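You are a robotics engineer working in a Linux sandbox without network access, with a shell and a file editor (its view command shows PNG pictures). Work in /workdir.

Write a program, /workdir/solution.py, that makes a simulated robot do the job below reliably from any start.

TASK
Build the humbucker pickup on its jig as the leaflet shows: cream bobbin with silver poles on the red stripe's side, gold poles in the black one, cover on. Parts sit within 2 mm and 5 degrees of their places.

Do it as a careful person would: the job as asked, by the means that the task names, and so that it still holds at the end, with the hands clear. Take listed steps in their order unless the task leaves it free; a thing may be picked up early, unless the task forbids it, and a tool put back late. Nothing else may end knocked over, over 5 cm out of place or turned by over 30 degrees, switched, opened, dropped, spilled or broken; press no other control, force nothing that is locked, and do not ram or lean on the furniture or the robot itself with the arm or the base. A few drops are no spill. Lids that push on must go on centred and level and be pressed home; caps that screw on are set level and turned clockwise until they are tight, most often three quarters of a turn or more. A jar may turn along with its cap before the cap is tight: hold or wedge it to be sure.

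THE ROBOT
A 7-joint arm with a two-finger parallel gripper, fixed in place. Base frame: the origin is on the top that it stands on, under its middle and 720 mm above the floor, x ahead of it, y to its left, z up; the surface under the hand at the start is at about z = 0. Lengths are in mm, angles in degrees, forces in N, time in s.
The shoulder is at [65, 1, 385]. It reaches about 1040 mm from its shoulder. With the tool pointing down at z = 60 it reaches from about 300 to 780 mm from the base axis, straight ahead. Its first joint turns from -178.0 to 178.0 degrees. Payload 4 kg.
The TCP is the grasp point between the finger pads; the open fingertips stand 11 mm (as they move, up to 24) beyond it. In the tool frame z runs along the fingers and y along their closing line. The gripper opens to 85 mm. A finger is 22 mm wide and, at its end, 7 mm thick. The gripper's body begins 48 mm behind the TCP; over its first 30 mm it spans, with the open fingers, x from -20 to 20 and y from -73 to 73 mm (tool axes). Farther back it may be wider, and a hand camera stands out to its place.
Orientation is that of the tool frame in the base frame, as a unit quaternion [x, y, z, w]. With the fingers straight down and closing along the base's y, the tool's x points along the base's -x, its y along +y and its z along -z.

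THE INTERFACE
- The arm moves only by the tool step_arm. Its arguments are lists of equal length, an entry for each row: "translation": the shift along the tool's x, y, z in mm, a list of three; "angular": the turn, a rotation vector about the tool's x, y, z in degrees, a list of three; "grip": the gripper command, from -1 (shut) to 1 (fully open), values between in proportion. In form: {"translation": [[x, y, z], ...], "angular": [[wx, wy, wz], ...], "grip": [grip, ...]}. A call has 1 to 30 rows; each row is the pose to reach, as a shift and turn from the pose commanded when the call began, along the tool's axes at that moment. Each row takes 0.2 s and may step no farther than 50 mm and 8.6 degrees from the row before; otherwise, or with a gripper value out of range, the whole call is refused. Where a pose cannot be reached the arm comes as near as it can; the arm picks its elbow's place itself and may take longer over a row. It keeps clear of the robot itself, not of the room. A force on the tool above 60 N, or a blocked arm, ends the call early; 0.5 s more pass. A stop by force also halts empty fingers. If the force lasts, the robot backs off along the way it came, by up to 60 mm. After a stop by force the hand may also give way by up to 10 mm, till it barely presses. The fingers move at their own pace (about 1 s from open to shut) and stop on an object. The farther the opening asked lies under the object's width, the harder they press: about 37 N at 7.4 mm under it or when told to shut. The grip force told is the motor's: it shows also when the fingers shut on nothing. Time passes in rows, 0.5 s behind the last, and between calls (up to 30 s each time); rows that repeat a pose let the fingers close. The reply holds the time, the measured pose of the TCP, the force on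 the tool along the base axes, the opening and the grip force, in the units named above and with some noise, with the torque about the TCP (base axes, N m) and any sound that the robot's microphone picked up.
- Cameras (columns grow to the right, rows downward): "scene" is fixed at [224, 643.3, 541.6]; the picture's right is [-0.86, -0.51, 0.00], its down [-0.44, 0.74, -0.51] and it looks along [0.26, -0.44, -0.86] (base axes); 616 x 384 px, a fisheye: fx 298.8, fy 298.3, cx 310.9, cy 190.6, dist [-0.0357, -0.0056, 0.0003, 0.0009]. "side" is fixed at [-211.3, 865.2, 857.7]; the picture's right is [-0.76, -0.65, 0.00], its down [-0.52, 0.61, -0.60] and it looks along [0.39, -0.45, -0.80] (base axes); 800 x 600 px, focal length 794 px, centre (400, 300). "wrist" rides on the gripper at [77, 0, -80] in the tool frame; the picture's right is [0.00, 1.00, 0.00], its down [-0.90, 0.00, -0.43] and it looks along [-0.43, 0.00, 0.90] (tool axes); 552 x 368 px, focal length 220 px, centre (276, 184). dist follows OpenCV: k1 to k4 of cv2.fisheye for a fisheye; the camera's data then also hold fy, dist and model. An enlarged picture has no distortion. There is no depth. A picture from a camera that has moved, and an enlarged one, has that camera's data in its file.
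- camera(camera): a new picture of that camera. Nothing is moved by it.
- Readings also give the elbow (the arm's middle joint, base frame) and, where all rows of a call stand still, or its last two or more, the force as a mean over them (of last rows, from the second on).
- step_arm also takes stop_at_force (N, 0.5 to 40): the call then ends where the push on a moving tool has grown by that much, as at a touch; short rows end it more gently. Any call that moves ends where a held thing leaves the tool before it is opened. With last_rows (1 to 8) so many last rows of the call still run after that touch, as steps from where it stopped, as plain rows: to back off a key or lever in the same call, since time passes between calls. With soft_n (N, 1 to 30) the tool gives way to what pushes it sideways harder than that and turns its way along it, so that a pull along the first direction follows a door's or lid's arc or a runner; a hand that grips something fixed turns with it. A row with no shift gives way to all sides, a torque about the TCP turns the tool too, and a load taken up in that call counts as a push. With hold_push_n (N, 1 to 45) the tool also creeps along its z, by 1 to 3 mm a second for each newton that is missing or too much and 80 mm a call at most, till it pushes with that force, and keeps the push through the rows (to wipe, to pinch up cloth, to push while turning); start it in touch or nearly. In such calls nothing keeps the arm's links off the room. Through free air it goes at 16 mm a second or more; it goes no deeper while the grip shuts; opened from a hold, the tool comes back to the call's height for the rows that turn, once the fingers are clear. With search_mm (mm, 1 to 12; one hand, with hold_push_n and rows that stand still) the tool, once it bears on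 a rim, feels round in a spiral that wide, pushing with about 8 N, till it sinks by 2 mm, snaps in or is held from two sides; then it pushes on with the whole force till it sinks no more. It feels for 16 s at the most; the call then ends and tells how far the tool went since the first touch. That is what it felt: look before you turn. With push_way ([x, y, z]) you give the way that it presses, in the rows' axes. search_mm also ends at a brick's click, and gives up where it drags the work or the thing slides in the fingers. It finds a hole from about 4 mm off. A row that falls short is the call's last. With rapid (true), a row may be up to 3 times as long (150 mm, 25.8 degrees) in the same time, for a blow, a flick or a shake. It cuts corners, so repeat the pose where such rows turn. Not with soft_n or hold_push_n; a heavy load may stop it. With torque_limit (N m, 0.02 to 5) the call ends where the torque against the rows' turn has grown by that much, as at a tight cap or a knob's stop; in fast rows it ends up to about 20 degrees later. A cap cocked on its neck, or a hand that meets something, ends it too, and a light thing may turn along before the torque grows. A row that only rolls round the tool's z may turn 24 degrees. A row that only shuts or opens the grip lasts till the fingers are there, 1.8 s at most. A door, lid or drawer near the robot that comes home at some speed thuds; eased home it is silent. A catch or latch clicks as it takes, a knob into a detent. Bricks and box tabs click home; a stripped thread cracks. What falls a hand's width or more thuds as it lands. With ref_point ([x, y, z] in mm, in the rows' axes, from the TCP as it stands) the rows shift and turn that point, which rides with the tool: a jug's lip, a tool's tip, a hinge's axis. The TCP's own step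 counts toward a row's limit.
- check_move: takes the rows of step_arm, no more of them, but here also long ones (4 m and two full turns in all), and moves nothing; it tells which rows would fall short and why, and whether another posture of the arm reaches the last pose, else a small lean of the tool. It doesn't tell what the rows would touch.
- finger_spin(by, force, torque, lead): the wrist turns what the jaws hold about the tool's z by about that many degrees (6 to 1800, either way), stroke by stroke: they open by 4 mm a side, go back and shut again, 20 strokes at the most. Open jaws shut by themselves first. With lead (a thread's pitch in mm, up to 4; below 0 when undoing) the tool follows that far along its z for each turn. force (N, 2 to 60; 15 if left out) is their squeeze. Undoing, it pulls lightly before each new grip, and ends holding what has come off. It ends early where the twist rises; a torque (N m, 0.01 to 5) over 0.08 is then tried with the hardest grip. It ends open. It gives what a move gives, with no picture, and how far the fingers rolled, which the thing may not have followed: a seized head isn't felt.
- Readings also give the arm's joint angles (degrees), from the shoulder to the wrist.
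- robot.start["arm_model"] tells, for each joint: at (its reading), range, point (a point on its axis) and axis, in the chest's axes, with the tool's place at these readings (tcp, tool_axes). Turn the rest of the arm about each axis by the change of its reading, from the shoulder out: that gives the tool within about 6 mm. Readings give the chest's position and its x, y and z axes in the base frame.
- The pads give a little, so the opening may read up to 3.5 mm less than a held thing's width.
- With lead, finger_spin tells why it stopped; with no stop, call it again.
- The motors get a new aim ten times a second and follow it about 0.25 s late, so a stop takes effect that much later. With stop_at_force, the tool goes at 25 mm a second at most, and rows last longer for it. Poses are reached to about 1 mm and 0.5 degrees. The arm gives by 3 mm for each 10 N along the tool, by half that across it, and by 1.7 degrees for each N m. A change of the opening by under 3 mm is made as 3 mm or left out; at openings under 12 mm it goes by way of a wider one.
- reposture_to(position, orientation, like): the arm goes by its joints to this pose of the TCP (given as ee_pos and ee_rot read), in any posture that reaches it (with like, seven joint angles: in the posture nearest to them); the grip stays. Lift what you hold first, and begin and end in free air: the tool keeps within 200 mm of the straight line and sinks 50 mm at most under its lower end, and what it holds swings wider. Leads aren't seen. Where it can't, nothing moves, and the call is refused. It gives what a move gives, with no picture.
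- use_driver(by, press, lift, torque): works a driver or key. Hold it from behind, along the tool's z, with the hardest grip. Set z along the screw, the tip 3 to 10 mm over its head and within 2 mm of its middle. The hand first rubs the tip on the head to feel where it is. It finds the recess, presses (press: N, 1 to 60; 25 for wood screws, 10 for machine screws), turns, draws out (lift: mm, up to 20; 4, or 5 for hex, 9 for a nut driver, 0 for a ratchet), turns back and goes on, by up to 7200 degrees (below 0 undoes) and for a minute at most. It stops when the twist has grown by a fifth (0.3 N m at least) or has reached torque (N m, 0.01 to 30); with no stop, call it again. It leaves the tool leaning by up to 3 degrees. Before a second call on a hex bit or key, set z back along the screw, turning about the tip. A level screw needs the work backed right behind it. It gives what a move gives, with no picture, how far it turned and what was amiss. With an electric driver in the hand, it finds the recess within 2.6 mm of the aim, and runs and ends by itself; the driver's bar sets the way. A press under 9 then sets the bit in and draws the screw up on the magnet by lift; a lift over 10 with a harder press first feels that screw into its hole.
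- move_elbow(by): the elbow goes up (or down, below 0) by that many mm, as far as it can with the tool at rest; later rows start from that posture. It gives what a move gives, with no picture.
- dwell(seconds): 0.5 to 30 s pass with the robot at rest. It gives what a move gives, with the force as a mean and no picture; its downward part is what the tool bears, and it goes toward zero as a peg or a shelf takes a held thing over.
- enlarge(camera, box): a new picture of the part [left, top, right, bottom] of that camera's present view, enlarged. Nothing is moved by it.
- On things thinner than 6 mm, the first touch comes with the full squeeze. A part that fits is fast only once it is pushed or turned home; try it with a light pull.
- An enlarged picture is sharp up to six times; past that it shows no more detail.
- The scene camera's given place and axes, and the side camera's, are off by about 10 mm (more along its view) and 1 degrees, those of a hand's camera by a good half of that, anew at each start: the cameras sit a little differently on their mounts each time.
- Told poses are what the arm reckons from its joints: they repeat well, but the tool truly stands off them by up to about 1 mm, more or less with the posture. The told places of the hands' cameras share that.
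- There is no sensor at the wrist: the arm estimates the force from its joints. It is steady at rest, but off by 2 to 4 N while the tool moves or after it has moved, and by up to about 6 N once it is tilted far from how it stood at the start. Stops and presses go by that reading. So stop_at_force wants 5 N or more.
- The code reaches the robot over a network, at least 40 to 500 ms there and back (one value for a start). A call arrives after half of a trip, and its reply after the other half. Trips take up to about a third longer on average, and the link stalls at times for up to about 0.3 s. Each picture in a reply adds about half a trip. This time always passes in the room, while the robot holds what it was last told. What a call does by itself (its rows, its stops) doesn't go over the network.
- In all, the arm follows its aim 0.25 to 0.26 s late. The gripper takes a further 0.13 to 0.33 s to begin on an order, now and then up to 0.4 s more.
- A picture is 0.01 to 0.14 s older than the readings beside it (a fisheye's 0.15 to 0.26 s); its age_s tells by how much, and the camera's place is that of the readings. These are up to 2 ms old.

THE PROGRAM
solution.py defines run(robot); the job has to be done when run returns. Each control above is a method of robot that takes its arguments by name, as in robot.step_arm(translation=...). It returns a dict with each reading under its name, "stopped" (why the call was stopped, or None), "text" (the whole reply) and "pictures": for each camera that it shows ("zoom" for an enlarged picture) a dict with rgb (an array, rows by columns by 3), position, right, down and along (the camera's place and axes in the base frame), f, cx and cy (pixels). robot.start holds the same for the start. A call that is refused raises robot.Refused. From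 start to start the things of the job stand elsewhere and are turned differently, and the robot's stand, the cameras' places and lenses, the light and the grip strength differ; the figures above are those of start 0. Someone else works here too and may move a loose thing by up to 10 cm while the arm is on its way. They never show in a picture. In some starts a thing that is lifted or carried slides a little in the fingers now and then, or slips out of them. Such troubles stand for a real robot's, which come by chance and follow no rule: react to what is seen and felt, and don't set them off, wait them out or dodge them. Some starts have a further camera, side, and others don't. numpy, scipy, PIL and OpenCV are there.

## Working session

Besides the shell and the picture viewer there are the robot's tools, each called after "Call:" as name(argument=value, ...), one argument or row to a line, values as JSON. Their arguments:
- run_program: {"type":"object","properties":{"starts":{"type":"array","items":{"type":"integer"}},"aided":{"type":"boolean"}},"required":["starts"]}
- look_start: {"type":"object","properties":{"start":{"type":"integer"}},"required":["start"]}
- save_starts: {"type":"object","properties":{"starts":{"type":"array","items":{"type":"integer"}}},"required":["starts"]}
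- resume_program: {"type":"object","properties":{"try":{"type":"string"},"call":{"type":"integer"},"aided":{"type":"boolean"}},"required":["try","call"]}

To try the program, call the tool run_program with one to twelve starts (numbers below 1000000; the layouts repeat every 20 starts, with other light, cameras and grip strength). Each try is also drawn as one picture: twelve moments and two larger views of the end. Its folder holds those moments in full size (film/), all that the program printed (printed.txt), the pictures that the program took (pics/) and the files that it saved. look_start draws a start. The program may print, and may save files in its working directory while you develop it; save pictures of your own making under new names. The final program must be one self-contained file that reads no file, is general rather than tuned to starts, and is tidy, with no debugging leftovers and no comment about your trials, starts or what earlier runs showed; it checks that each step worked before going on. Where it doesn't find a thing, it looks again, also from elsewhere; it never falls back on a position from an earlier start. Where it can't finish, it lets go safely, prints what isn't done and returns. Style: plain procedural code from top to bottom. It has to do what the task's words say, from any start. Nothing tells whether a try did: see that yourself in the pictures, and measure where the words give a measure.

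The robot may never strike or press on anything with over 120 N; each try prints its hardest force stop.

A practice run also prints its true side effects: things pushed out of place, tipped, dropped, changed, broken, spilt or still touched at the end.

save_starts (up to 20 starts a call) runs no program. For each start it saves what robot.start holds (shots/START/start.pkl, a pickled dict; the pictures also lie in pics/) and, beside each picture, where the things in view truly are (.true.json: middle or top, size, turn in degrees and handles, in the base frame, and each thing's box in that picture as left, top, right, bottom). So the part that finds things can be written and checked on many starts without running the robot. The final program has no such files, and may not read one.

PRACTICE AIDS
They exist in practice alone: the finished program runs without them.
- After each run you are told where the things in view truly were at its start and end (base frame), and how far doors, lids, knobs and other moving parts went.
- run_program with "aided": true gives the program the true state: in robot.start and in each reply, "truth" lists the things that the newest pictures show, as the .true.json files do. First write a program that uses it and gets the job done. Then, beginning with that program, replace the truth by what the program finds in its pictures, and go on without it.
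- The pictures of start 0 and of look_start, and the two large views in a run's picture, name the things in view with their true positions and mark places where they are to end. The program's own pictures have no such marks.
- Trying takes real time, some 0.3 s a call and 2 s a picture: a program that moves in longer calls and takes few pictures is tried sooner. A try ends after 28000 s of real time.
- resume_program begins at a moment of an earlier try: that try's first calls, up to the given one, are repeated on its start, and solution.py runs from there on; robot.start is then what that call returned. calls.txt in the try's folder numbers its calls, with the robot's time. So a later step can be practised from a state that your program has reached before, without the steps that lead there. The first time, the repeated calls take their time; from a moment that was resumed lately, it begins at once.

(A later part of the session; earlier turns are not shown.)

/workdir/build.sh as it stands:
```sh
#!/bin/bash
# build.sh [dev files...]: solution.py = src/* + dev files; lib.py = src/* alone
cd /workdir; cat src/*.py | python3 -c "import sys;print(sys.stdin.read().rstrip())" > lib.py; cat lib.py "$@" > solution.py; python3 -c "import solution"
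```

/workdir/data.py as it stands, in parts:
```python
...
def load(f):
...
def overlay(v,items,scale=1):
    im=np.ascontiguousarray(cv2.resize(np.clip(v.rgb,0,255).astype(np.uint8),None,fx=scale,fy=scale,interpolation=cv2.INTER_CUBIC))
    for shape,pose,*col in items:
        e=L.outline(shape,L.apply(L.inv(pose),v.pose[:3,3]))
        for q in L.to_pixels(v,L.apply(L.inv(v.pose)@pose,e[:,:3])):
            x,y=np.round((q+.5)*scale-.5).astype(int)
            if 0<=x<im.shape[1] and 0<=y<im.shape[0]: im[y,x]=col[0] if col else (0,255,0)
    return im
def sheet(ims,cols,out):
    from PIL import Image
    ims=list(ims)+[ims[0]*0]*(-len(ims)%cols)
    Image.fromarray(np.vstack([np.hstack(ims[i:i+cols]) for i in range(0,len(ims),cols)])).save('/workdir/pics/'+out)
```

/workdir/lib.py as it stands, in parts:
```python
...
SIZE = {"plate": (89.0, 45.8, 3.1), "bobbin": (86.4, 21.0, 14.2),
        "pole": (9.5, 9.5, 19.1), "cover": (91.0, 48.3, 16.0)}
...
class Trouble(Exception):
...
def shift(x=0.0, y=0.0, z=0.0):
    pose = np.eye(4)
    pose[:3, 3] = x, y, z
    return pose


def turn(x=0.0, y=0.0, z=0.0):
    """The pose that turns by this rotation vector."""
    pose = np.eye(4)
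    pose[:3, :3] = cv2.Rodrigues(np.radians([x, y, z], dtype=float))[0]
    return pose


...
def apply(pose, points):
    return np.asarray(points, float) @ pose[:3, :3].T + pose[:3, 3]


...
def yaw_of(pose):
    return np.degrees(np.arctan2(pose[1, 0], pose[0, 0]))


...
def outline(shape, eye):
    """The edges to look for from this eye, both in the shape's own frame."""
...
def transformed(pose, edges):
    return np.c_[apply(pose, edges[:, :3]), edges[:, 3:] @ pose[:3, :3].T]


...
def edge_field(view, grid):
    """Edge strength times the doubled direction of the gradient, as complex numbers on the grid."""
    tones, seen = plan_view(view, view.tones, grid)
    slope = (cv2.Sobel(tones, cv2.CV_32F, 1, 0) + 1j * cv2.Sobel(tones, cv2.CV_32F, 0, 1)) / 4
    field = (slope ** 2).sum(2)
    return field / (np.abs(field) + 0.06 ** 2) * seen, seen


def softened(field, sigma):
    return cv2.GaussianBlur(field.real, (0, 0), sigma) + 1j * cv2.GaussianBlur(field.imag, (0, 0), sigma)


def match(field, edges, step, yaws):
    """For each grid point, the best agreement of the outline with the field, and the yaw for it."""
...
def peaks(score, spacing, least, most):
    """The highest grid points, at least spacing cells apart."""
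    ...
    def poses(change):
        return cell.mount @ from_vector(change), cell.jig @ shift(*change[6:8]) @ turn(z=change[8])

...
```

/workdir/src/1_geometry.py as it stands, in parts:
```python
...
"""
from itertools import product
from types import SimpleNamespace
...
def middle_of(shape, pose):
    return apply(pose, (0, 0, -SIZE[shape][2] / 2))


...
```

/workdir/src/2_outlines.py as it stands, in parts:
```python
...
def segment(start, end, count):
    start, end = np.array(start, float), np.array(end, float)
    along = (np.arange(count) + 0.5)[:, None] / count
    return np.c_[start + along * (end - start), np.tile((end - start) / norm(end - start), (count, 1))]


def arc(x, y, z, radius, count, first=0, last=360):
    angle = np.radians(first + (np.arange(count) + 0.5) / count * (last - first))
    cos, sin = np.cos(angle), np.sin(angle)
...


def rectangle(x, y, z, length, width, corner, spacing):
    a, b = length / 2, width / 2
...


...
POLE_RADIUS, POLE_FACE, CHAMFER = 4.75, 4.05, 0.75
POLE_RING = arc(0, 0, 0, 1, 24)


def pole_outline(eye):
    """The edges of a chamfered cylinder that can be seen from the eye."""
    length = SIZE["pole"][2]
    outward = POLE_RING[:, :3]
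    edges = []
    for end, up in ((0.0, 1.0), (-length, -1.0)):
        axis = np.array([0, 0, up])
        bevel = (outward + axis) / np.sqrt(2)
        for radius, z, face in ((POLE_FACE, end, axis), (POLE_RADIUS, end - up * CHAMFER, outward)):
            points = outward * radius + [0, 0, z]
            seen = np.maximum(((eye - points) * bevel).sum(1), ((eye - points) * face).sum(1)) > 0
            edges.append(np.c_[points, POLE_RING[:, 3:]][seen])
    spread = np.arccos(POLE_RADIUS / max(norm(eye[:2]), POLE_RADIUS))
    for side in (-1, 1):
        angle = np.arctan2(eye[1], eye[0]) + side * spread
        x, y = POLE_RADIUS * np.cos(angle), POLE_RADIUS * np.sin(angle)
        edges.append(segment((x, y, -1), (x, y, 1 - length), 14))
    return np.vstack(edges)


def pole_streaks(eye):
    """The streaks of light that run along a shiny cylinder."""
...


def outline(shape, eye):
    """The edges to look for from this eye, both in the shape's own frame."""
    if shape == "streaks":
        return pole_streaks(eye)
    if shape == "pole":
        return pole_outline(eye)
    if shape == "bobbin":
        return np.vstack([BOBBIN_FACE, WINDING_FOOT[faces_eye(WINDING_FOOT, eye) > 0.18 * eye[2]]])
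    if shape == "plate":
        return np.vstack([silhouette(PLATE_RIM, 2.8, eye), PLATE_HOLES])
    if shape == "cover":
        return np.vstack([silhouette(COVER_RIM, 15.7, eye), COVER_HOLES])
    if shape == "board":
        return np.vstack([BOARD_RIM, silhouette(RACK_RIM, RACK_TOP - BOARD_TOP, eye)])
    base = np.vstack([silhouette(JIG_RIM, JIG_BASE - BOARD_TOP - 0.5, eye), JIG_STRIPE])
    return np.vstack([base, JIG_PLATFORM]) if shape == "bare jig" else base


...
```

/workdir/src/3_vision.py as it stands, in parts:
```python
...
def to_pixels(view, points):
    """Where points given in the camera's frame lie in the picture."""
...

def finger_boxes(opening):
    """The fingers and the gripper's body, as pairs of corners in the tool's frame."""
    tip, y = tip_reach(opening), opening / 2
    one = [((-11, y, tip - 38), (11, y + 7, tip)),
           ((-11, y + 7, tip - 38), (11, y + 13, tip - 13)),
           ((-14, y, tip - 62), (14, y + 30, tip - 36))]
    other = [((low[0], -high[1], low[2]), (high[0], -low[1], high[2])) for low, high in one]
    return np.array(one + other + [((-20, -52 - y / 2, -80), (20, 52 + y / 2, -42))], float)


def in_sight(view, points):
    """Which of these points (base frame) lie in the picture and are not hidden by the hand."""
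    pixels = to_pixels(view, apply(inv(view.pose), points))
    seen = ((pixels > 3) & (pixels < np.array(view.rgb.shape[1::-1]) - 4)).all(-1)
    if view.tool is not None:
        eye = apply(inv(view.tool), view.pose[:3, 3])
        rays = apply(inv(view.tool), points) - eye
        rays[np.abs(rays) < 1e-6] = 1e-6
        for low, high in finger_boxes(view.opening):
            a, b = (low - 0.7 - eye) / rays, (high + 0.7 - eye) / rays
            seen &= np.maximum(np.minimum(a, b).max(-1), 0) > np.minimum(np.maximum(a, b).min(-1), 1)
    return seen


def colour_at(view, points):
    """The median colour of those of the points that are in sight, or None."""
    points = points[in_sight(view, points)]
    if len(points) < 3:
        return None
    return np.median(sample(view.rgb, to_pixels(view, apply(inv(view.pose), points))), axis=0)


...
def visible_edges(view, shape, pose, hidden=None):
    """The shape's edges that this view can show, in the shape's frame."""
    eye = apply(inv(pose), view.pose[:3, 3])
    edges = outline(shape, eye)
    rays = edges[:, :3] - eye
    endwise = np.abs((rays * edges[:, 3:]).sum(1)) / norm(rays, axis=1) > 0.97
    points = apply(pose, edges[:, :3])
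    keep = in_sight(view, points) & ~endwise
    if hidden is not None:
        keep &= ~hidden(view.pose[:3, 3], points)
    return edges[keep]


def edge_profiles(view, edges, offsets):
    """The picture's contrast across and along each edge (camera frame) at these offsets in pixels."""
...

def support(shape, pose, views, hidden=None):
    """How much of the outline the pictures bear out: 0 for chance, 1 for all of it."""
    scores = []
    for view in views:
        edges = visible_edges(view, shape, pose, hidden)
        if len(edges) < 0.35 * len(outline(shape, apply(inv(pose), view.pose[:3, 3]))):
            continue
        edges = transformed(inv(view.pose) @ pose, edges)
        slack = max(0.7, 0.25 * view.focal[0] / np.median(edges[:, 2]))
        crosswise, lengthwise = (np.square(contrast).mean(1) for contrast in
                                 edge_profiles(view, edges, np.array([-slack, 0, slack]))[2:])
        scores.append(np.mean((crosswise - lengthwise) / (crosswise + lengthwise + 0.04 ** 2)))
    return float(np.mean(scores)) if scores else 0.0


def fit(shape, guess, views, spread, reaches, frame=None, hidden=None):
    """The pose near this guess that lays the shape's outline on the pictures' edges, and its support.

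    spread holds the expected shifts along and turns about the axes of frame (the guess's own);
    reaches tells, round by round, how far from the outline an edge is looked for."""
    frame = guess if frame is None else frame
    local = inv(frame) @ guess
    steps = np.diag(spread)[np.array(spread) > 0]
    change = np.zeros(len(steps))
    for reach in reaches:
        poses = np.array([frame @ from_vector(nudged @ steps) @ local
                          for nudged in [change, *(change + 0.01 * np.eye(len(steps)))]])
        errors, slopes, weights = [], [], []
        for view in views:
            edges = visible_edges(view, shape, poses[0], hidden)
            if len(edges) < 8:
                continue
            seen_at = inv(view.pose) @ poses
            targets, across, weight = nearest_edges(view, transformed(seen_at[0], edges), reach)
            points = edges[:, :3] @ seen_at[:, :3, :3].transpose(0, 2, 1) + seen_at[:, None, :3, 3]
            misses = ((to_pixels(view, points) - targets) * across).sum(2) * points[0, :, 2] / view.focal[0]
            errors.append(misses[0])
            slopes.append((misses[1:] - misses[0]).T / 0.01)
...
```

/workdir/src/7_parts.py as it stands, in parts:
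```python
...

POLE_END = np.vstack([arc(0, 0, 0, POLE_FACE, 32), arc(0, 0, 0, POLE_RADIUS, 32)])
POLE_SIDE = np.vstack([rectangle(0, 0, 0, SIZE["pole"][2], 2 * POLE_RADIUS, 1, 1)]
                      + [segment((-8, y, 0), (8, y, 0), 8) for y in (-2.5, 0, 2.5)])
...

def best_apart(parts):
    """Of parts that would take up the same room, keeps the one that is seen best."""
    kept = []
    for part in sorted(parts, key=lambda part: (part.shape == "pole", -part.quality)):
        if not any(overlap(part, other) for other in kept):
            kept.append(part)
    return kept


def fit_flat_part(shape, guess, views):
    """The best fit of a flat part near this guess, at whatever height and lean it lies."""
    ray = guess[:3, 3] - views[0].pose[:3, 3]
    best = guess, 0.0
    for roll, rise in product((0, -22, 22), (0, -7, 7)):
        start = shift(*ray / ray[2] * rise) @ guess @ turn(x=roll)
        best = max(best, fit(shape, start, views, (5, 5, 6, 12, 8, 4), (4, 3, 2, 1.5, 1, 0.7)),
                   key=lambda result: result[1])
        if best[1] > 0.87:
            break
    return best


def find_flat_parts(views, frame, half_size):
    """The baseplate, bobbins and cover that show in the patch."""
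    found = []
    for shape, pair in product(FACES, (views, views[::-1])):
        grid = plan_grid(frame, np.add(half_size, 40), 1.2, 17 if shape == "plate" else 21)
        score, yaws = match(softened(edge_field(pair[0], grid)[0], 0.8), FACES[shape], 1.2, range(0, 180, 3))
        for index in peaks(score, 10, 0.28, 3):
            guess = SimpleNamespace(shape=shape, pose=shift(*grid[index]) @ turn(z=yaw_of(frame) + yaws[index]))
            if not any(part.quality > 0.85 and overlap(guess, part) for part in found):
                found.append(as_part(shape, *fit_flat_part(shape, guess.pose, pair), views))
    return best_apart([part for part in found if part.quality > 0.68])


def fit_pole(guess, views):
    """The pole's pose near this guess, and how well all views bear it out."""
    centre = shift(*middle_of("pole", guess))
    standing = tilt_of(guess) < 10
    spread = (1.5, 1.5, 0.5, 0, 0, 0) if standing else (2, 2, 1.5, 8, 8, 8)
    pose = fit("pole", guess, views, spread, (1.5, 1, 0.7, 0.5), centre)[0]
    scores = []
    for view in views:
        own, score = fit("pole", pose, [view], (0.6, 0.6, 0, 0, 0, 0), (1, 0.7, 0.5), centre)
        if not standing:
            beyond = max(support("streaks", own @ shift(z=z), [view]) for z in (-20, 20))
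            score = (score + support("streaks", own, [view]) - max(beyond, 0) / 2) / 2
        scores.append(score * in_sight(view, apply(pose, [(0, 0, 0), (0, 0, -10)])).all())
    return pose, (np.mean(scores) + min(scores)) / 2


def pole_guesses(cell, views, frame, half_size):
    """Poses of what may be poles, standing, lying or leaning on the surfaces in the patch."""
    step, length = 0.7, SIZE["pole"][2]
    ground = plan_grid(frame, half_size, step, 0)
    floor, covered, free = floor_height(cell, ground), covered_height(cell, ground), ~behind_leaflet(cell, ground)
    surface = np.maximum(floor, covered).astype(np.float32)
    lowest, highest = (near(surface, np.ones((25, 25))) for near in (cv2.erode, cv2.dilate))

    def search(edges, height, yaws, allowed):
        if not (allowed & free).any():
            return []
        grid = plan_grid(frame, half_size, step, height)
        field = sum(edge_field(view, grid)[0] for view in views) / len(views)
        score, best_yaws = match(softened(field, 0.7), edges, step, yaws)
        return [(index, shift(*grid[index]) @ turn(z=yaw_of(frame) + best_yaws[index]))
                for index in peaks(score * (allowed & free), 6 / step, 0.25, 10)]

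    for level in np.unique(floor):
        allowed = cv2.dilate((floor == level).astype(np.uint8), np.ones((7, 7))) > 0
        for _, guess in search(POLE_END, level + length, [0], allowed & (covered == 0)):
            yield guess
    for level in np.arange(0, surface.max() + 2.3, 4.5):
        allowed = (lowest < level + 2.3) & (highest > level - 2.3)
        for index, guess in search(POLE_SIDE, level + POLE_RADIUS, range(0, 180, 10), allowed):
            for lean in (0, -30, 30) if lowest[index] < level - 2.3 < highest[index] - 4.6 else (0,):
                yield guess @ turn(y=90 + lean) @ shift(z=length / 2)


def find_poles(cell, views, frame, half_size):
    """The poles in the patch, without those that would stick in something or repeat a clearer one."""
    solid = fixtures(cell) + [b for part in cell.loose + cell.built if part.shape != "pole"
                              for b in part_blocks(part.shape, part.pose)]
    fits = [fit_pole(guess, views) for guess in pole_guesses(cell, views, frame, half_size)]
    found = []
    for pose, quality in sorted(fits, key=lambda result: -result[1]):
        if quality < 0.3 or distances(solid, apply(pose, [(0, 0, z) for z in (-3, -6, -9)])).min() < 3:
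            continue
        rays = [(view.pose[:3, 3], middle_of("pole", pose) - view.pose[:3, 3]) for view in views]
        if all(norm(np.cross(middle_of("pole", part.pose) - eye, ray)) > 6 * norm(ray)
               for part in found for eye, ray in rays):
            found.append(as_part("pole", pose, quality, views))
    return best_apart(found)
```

View /workdir/pics/b.png

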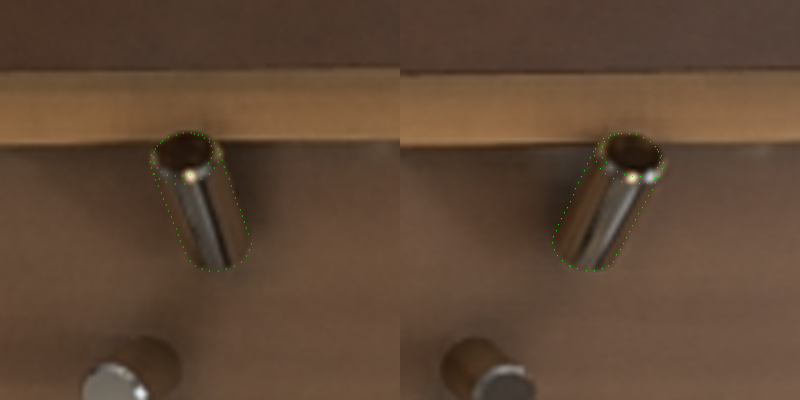

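```bash
cd /workdir && python3 - <<'E'
p='src/7_parts.py'; s=open(p).read()
a=s.index('        field = sum(edge_field'); b=s.index('    for level in np.unique(floor)')
s=s[:a]+'''        scores, angles = zip(*(match(softened(edge_field(view, grid)[0], 0.7), edges, step, yaws) for view in views))
        yaw = yaw_of(frame) + np.angle(np.exp(2j * np.radians(angles)).sum(0), deg=True) / 2
        score = (np.mean(scores, axis=0) + np.min(scores, axis=0)) / 2 * (allowed & free)
        return [(index, shift(*grid[index]) @ turn(z=yaw[index])) for index in peaks(score, 6 / step, 0.2, 10)]

'''+s[b:]
s=s.replace("step, length = 0.7,","step, length = 0.85,").replace("np.ones((25, 25))","np.ones((21, 21))").replace("range(0, 180, 10), allowed","range(0, 180, 12), allowed").replace("[0], 0.7), edges","[0], 0.6), edges")
open(p,'w').write(s)
E
./build.sh; export OMP_NUM_THREADS=1 OPENBLAS_NUM_THREADS=1; python3 t6.py | sed 's/ ba0[^s]*/ /; s/go0.[789][^ ]* //g'
```

```text
19 si0.73 si0.69 si0.54 si0.69T87/90 co0.91  FP 8 ['si0.41', 'si0.40', 'si0.40'] 7 17
13 si0.65 si0.58 MISS silver po [-155.  -30.   23.] T0 si0.62 MISS gold pole [-227.  -30.   23.] T0 go0.69 co0.92  FP 0 [] 8 17
5 si0.80 si0.58 si0.68 si0.65 co0.92  FP 10 ['si0.46L', 'si0.45', 'si0.45'] 6 17
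21 si0.57 si0.60 si0.64 si0.59 co0.90  FP 1 ['si0.31L'] 7 17
22 si0.69 si0.71 si0.71 si0.66 co0.93  FP 7 ['si0.42', 'si0.41', 'si0.41'] 7 17
23 si0.60 si0.65 MISS silver po [-92. -22.  19.] T0 si0.63 co0.92  FP 0 [] 9 16
24 si0.64 si0.52 si0.54 si0.66 co0.92  FP 1 ['go0.31L'] 7 18
26 si0.62 si0.68 si0.57 si0.64 co0.88T15/15  FP 11 ['si0.45', 'si0.45', 'si0.44'] 7 17
27 si0.61T89/90 si0.65 si0.42 si0.55 co0.96  FP 13 ['si0.42L', 'si0.41', 'si0.40'] 8 18
28 si0.54 si0.58 si0.68 si0.56 co0.89  FP 13 ['si0.43', 'si0.42', 'si0.42'] 7 18
29 si0.59 si0.69 si0.63 si0.60 co0.90  FP 8 ['si0.34', 'si0.34', 'si0.33'] 7 18
32 si0.52 si0.67 si0.62 si0.57 co0.89  FP 0 [] 8 18
35 si0.70 MISS silver po [-203. -108.    9.] T126 si0.53 si0.73 co0.88  FP 11 ['si0.46L', 'si0.41', 'si0.41'] 7 17
37 si0.42 si0.64 si0.73 si0.71 co0.89  FP 0 [] 7 19
38 si0.58 si0.65 si0.70 si0.71 co0.90  FP 9 ['si0.41', 'si0.41', 'si0.40'] 9 17
```

View /workdir/pics/fp.png

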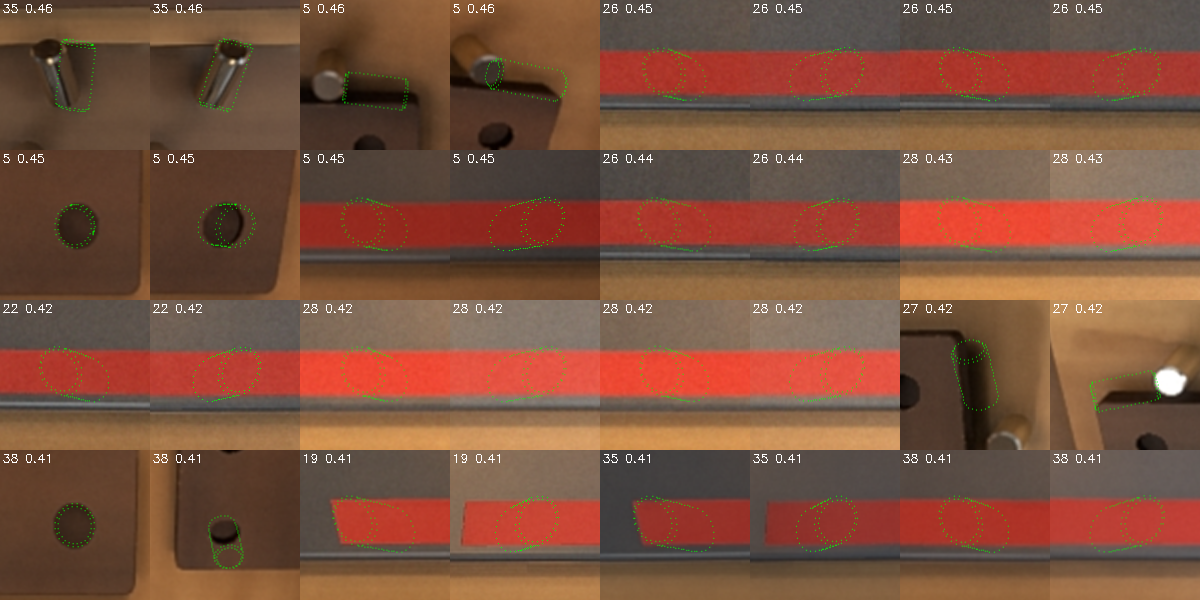

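```bash
cd /workdir && python3 - <<'E'
p='src/3_vision.py'; s=open(p).read()
a=s.index('def support'); b=s.index('def fit(')
s=s[:a]+'''def support(shape, pose, views, hidden=None):
    """How well the pictures bear out the outline, in all its directions: 0 for chance, 1 at best."""
    scores = []
    for view in views:
        edges = visible_edges(view, shape, pose, hidden)
        if len(edges) < 0.35 * len(outline(shape, apply(inv(pose), view.pose[:3, 3]))):
            continue
        edges = transformed(inv(view.pose) @ pose, edges)
        slack = max(0.7, 0.25 * view.focal[0] / np.median(edges[:, 2]))
        _, across, *contrasts = edge_profiles(view, edges, np.array([-slack, 0, slack]))
        crosswise, lengthwise = np.square(contrasts).mean(2)
        agreement = (crosswise - lengthwise) / (crosswise + lengthwise + 0.04 ** 2)
        alike = np.abs(across @ across.T) > 0.8
        scores.append((agreement.mean() + (alike @ agreement / np.maximum(alike.sum(1), 1)).min()) / 2)
    return float(np.mean(scores)) if scores else 0.0


'''+s[b:]
open(p,'w').write(s)
p='src/7_parts.py'; s=open(p).read()
s=s.replace('''            for lean in (0, -30, 30) if lowest[index] < level - 2.3 < highest[index] - 4.6 else (0,):
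                yield guess @ turn(y=90 + lean) @ shift(z=length / 2)
''','''            for lean in (0, -35, 35) if highest[index] > lowest[index] else (0,):
                pose = guess @ turn(y=90 + lean) @ shift(z=length / 2)
                if support("streaks", pose, views) > 0.2:
                    yield pose
''')
s=s.replace("(2, 2, 1.5, 8, 8, 8)\n    pose = fit(\"pole\", guess, views, spread, (1.5, 1, 0.7, 0.5)","(2, 2, 2, 8, 8, 8)\n    pose = fit(\"pole\", guess, views, spread, (2, 1.5, 1, 0.7, 0.5)")
s=s.replace("quality < 0.3 or","quality < 0.25 or").replace("part.quality > 0.68","part.quality > 0.6").replace("best[1] > 0.87","best[1] > 0.83").replace("part.quality > 0.85","part.quality > 0.8")
open(p,'w').write(s)
E
./build.sh; export OMP_NUM_THREADS=1 OPENBLAS_NUM_THREADS=1; python3 t6.py | sed 's/go0.[789][^ ]* //g'
```

```text
19 ba0.81 cr0.94 bl0.90T17/19 si0.66 si0.62 si0.44 si0.68T87/90 co0.88  FP 2 ['si0.35', 'si0.28'] 7 28
13 ba0.90 cr0.95 bl0.91T7/0 si0.59 si0.50 MISS silver po [-155.  -30.   23.] T0 si0.58 MISS gold pole [-227.  -30.   23.] T0 go0.68 go0.59 co0.89  FP 0 [] 9 27
5 ba0.93 cr0.92 bl0.89T29/31 si0.76 si0.51 si0.61 si0.60 go0.65T89/90 go0.67 co0.92  FP 3 ['si0.35L', 'si0.30', 'si0.30'] 7 29
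21 ba0.84 cr0.91 bl0.93 si0.49 si0.55 si0.59 si0.52 go0.61 co0.89  FP 1 ['si0.26L'] 8 29
22 ba0.88 cr0.93 bl0.87T6/0 si0.64 si0.67 si0.66 si0.63 go0.68 co0.92  FP 2 ['si0.35', 'si0.25'] 7 28
23 ba0.60 cr0.96 bl0.88 si0.57 si0.60 MISS silver po [-92. -22.  19.] T0 si0.57 co0.90  FP 0 [] 9 29
26 ba0.94 cr0.95 bl0.90 si0.57 si0.64 si0.51 si0.59 co0.87T15/15  FP 3 ['si0.38', 'si0.32', 'si0.27L'] 8 29
24 ba0.89 cr0.93 bl0.85 si0.56 si0.49 si0.44 si0.62 go0.65 co0.90  FP 0 [] 8 33
27 ba0.93 cr0.91 bl0.90 si0.50T90/90 si0.61 si0.33 si0.48 co0.95  FP 4 ['si0.36', 'si0.31', 'si0.31L'] 8 28
28 ba0.85 cr0.90 bl0.88T14/15 si0.46 si0.51 si0.63 si0.48 go0.69 go0.64 go0.69 co0.87  FP 3 ['si0.34', 'si0.28', 'si0.28L'] 7 28
29 ba0.93 cr0.94 bl0.93T24/21 si0.52 si0.60 si0.56 si0.52 co0.86  FP 1 ['si0.27'] 7 28
32 ba0.89 cr0.90 bl0.86T6/0 si0.48 si0.64 si0.60 si0.51 go0.66 go0.69 co0.88  FP 0 [] 8 29
35 ba0.88 cr0.95 bl0.92 si0.64 MISS silver po [-203. -108.    9.] T126 si0.46 si0.71 go0.68 co0.85  FP 3 ['si0.33', 'si0.32', 'si0.28L'] 7 30
37 ba0.77 cr0.92 bl0.87 si0.39 si0.59 si0.68 si0.68 go0.68 co0.88  FP 2 ['ba0.74', 'si0.26L'] 8 34
38 ba0.94 cr0.94 bl0.86 si0.53 si0.58 si0.67 si0.66 go0.63 go0.69T87/90 co0.89  FP 4 ['si0.37', 'si0.30', 'si0.28L'] 9 30
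```

View /workdir/pics/fp.png

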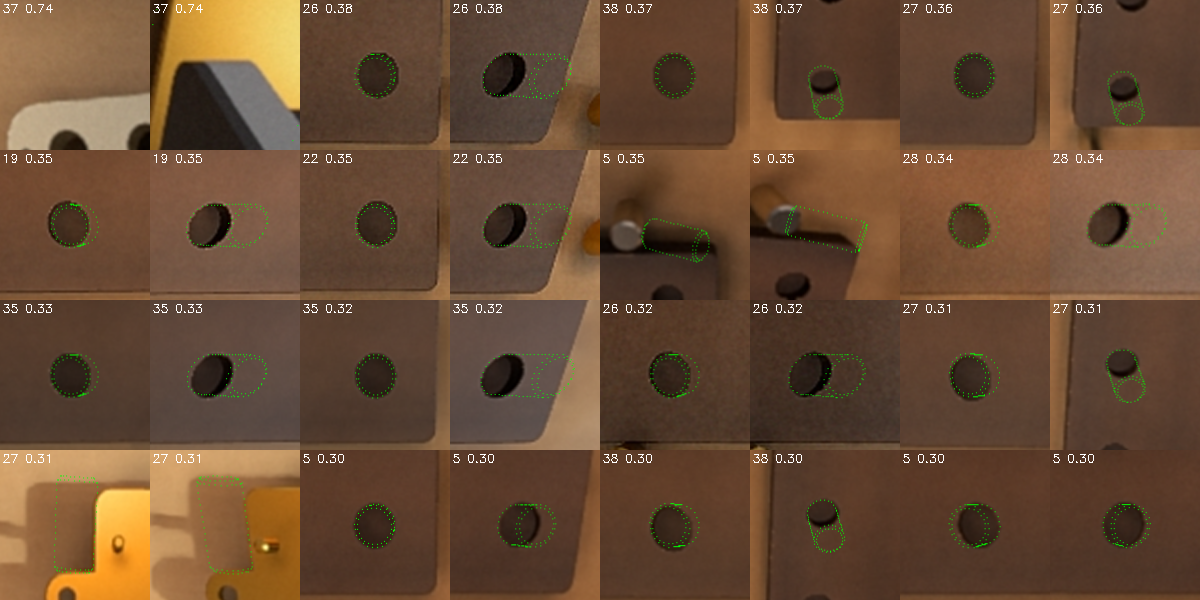

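```bash
cd /workdir && python3 - <<'E'
p='src/2_outlines.py'; s=open(p).read()
s=s.replace('''    if shape == "streaks":
        return pole_streaks(eye)
''','''    if shape == "streaks":
        return pole_streaks(eye)
    if shape == "pole top":
        return POLE_TOP
''')
s=s.replace('''POLE_RING = arc(0, 0, 0, 1, 24)
''','''POLE_RING = arc(0, 0, 0, 1, 24)
POLE_TOP = np.vstack([arc(0, 0, 0, POLE_FACE, 32), arc(0, 0, -CHAMFER, POLE_RADIUS, 32)])
''')
open(p,'w').write(s)
p='src/7_parts.py'; s=open(p).read()
s=s.replace('''POLE_END = np.vstack([arc(0, 0, 0, POLE_FACE, 32), arc(0, 0, 0, POLE_RADIUS, 32)])
''','').replace('POLE_END','POLE_TOP')
a=s.index('    scores = []\n    for view in views:\n        own'); b=s.index('def pole_guesses')
s=s[:a]+'''    if not all(in_sight(view, apply(pose, [(0, 0, 0), (0, 0, -10)])).all() for view in views):
        return pose, 0.0
    outlines, marks = [], []
    for view in views:
        own, score = fit("pole", pose, [view], (0.6, 0.6, 0, 0, 0, 0), (0.8, 0.5), centre)
        outlines.append(score)
        if standing:
            marks.append(support("pole top", own, [view]))
        else:
            streaks = [support("streaks", own @ shift(z=z), [view]) for z in (0, -20, 20)]
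            marks.append(streaks[0] - max(0, *streaks[1:]) / 2)
    return pose, (np.mean(outlines) + min(marks)) / 2


'''+s[b:]
s=s.replace('''    return best_apart([part for part in found if part.quality > 0.6])''','''    return best_apart([part for part in found if part.quality > 0.55 and within(frame, half_size, part, 15)])''')
s=s.replace('''def best_apart''','''def within(frame, half_size, part, margin=0.0):
    return (np.abs(apply(inv(frame), middle_of(part.shape, part.pose))[:2]) < np.add(half_size, margin)).all()


def best_apart''')
open(p,'w').write(s)
p='src/3_vision.py'; s=open(p).read()
a=s.index('def in_sight'); b=s.index('def colour_at')
s=s[:a]+'''def in_sight(view, points):
    """Which of these points (base frame) lie in the picture and are not hidden by the hand."""
    pixels = to_pixels(view, apply(inv(view.pose), points))
    seen = ((pixels > 3) & (pixels < np.array(view.rgb.shape[1::-1]) - 4)).all(-1)
    if view.tool is not None:
        into = inv(view.tool)
        eye, boxes = apply(into, view.pose[:3, 3]), finger_boxes(view.opening)
        rays = apply(into, points)[..., None, :] - eye + 1e-9
        a, b = (boxes[:, 0] - 0.7 - eye) / rays, (boxes[:, 1] + 0.7 - eye) / rays
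        seen &= (np.maximum(np.minimum(a, b).max(-1), 0) > np.minimum(np.maximum(a, b).min(-1), 1)).all(-1)
    return seen


'''+s[b:]
s=s.replace("def finger_boxes","@lru_cache\ndef finger_boxes")
open(p,'w').write(s)
p='src/1_geometry.py'; s=open(p).read()
s=s.replace("from itertools","from functools import lru_cache\nfrom itertools")
open(p,'w').write(s)
E
./build.sh; export OMP_NUM_THREADS=1 OPENBLAS_NUM_THREADS=1; cat > t7.py <<'E'
from data import *
import cProfile,pstats
ims=[]
for run,key in (('009_start35',(312,-498)),('009_start23',(117,515)),('009_start27',None)):
    d=load(f'/workdir/runs/{run}/out.pkl'); cell=d['cell']
    t=[t for t in d['truth'] if tuple(t['centre'][:2])==(key or (107,396))][0]; c=np.array(t['centre'])
    fr,h,vs=min(d['views'],key=lambda e:np.abs(L.apply(L.inv(e[0]),c)[:2]/e[1]).max())
    for g in L.pole_guesses(cell,vs,fr,h):
        if np.linalg.norm(L.middle_of('pole',g)-c)<14:
            p,q=L.fit_pole(g,vs); print(L.middle_of('pole',g)-c,g[:3,2],'->',L.middle_of('pole',p)-c,p[:3,2],round(q,2))
    p,q=L.fit_pole(L.shift(*c)@L.shift(z=9.55),vs); print('truth',L.middle_of('pole',p)-c,q)
    for v in vs:
        im=overlay(v,[('pole',p)] if t['tilt']==0 else [],4); ims.append(cv2.getRectSubPix(im,(220,220),tuple(map(float,L.to_pixels(v,L.apply(L.inv(v.pose),c))*4))))
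sheet(ims,6,'b.png')
cProfile.run("L.find_poles(cell,vs,fr,h)",'/tmp/p'); pstats.Stats('/tmp/p').sort_stats('cumtime').print_stats(14)
E
python3 t7.py | grep -v '^$' | cut -c1-150
```

```text
[-1.78  3.66 -4.25] [-0.85 -0.53  0.  ] -> [-1.72  3.65 -6.03] [-0.84 -0.54 -0.11] 0.44
truth [-0.8   0.42 -0.05] -0.17988809461378608
[10.09 -1.11 -0.45] [0. 0. 1.] -> [ 9.53  0.01 -0.36] [0. 0. 1.] 0.03
[ 7.39  7.34 -0.45] [0. 0. 1.] -> [ 6.55  6.11 -0.46] [0. 0. 1.] 0.03
truth [ 0.01  0.18 -0.17] 0.3209681895403367
[ 2.14 -0.81 -0.45] [0. 0. 1.] -> [ 1.04 -1.28 -0.24] [0. 0. 1.] 0.33
[ 8.99 -6.7  -0.45] [0. 0. 1.] -> [ 8.6  -7.21 -0.47] [0. 0. 1.] 0.16
truth [ 1.02 -1.18  0.03] 0.3260726072377973
Sun Dec 27 11:39:41 2026    /tmp/p
         4605908 function calls in 9.733 seconds
   Ordered by: cumulative time
   List reduced from 242 to 14 due to restriction <14>
   ncalls  tottime  percall  cumtime  percall filename:lineno(function)
        1    0.000    0.000    9.733    9.733 {built-in method builtins.exec}
        1    0.000    0.000    9.733    9.733 <string>:1(<module>)
        1    0.001    0.001    9.733    9.733 /workdir/lib.py:1044(find_poles)
      230    0.017    0.000    8.000    0.035 /workdir/lib.py:994(fit_pole)
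      690    0.463    0.001    6.270    0.009 /workdir/lib.py:349(fit)
     2248    0.178    0.000    3.557    0.002 /workdir/lib.py:332(support)
     5932    0.150    0.000    3.497    0.001 /workdir/lib.py:288(visible_edges)
     8644    0.016    0.000    2.691    0.000 /workdir/lib.py:192(outline)
      231    0.005    0.000    1.723    0.007 /workdir/lib.py:1014(pole_guesses)
     5060    0.525    0.000    1.701    0.000 /workdir/lib.py:165(pole_outline)
     3220    0.274    0.000    1.554    0.000 /workdir/lib.py:316(nearest_edges)
     5930    0.311    0.000    1.526    0.000 /workdir/lib.py:301(edge_profiles)
    27760    0.376    0.000    1.415    0.000 /workdir/lib.py:106(segment)
     6418    0.409    0.000    1.268    0.000 /workdir/lib.py:265(in_sight)
```

View /workdir/pics/b.png

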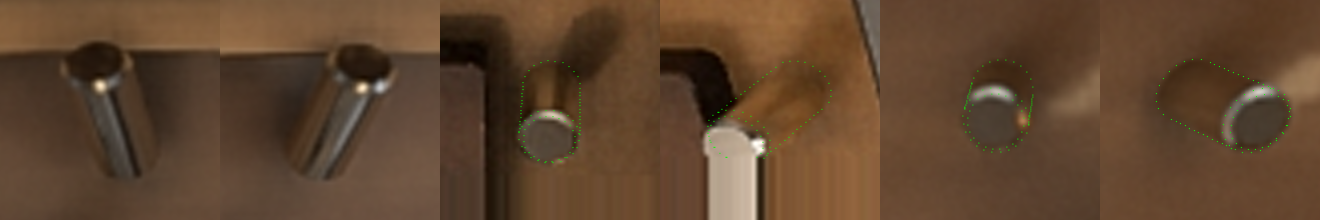

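```bash
cd /workdir && python3 - <<'E'
p='src/2_outlines.py'; s=open(p).read()
a=s.index('    spread = np.arccos(POLE_RADIUS'); b=s.index('def outline')
s=s[:a]+'''    spread = np.degrees(np.arccos(POLE_RADIUS / max(norm(eye[:2]), POLE_RADIUS)))
    return np.vstack(edges + [pole_lines(eye, (-spread, spread), 14)])


def pole_lines(eye, angles, count):
    """Lines along a pole's side, at these angles from where it faces the eye."""
    angles = np.arctan2(eye[1], eye[0]) + np.radians(np.repeat(angles, count))
    lines = np.zeros((len(angles), 6))
    lines[:, 0], lines[:, 1], lines[:, 5] = POLE_RADIUS * np.cos(angles), POLE_RADIUS * np.sin(angles), 1
    lines[:, 2] = np.resize(np.linspace(-1.7, 1.7 - SIZE["pole"][2], count), len(angles))
    return lines


'''+s[b:]
s=s.replace("return pole_streaks(eye)","return pole_lines(eye, (-45, -22, 0, 22, 45), 8)")
s=s.replace('''        edges = visible_edges(view, shape, pose, hidden)
        if len(edges) < 0.35''','''XX''')
open(p,'w').write(s)
p='src/3_vision.py'; s=open(p).read()
s=s.replace('''    """The shape's edges that this view can show, in the shape's frame."""''','''    """The shape's edges that this view can show, in the shape's frame, and their share of all."""''')
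s=s.replace("    return edges[keep]\n","    return edges[keep], keep.mean()\n")
s=s.replace('''        edges = visible_edges(view, shape, pose, hidden)
        if len(edges) < 0.35 * len(outline(shape, apply(inv(pose), view.pose[:3, 3]))):''','''        edges, share = visible_edges(view, shape, pose, hidden)
        if share < 0.35:''')
s=s.replace("edges = visible_edges(view, shape, poses[0], hidden)","edges, _ = visible_edges(view, shape, poses[0], hidden)")
open(p,'w').write(s)
p='src/7_parts.py'; s=open(p).read()
a=s.index('POLE_SIDE ='); b=s.index('FACES =')
s=s[:a]+'''# A lying pole: its rim and streaks, and crosswise strokes past its ends that count against longer edges.
POLE_SIDE = np.vstack([rectangle(0, 0, 0, SIZE["pole"][2], 2 * POLE_RADIUS, 1, 1)]
                      + [segment((-8, y, 0), (8, y, 0), 8) for y in (-2.5, 0, 2.5)]
                      + [segment((x, -6, 0), (x, 6, 0), 5) for x in (-19, -16, -13, 13, 16, 19)])
'''+s[b:]
s=s.replace("peaks(score, 6 / step, 0.2, 10)","peaks(score, 6 / step, least, 8)").replace("def search(edges, height, yaws, allowed):","def search(edges, height, yaws, allowed, least):")
s=s.replace("allowed & (covered == 0)):","allowed & (covered == 0), 0.2):").replace("range(0, 180, 12), allowed):","range(0, 180, 12), allowed, 0.2):")
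open(p,'w').write(s)
E
./build.sh; export OMP_NUM_THREADS=1 OPENBLAS_NUM_THREADS=1; python3 t6.py | sed 's/go0.[6789][^T ]* //g; s/\(ba\|cr\|bl\|co\)0.[89][^ ]* //g'
```

```text
19 si0.70 si0.60 si0.40 si0.64T85/90  FP 0 [] 8 13
13 ba0.76 si0.60 si0.52 MISS silver po [-155.  -30.   23.] T0 si0.59 MISS gold pole [-227.  -30.   23.] T0 go0.51  FP 1 ['si0.27L'] 11 18
5 si0.81 si0.53 si0.61 si0.64 go0.69T88/90 go0.61T90/90  FP 1 ['si0.31L'] 7 10
21 si0.52 si0.59 si0.63 si0.51  FP 0 [] 8 11
22 si0.63 si0.73 si0.62 si0.62  FP 0 [] 7 11
23 ba0.60 si0.60 si0.60 MISS silver po [-92. -22.  19.] T0 si0.61  FP 0 [] 9 11
24 si0.54 si0.53 si0.51 si0.71  FP 0 [] 8 14
26 si0.57 si0.66 si0.55 si0.60  FP 1 ['si0.25'] 7 10
27 si0.49T89/90 si0.66 si0.33 si0.45  FP 3 ['si0.30', 'si0.28L', 'si0.26L'] 9 11
28 si0.40 si0.53 si0.66 si0.52 go0.59  FP 2 ['si0.27', 'si0.25L'] 7 12
29 si0.47 si0.59 si0.60 si0.55  FP 1 ['si0.25'] 8 9
32 si0.55 si0.68 si0.58 si0.57 go0.70T88/90  FP 1 ['si0.27L'] 9 11
35 si0.63 si0.54T53/126 si0.47 si0.72 go0.65T82/90  FP 1 ['si0.29L'] 7 12
37 ba0.77 si0.35 si0.61 si0.72 si0.69  FP 0 [] 9 11
38 si0.56 si0.67 si0.67 si0.69 go0.65T83/90  FP 1 ['si0.31'] 12 13
```

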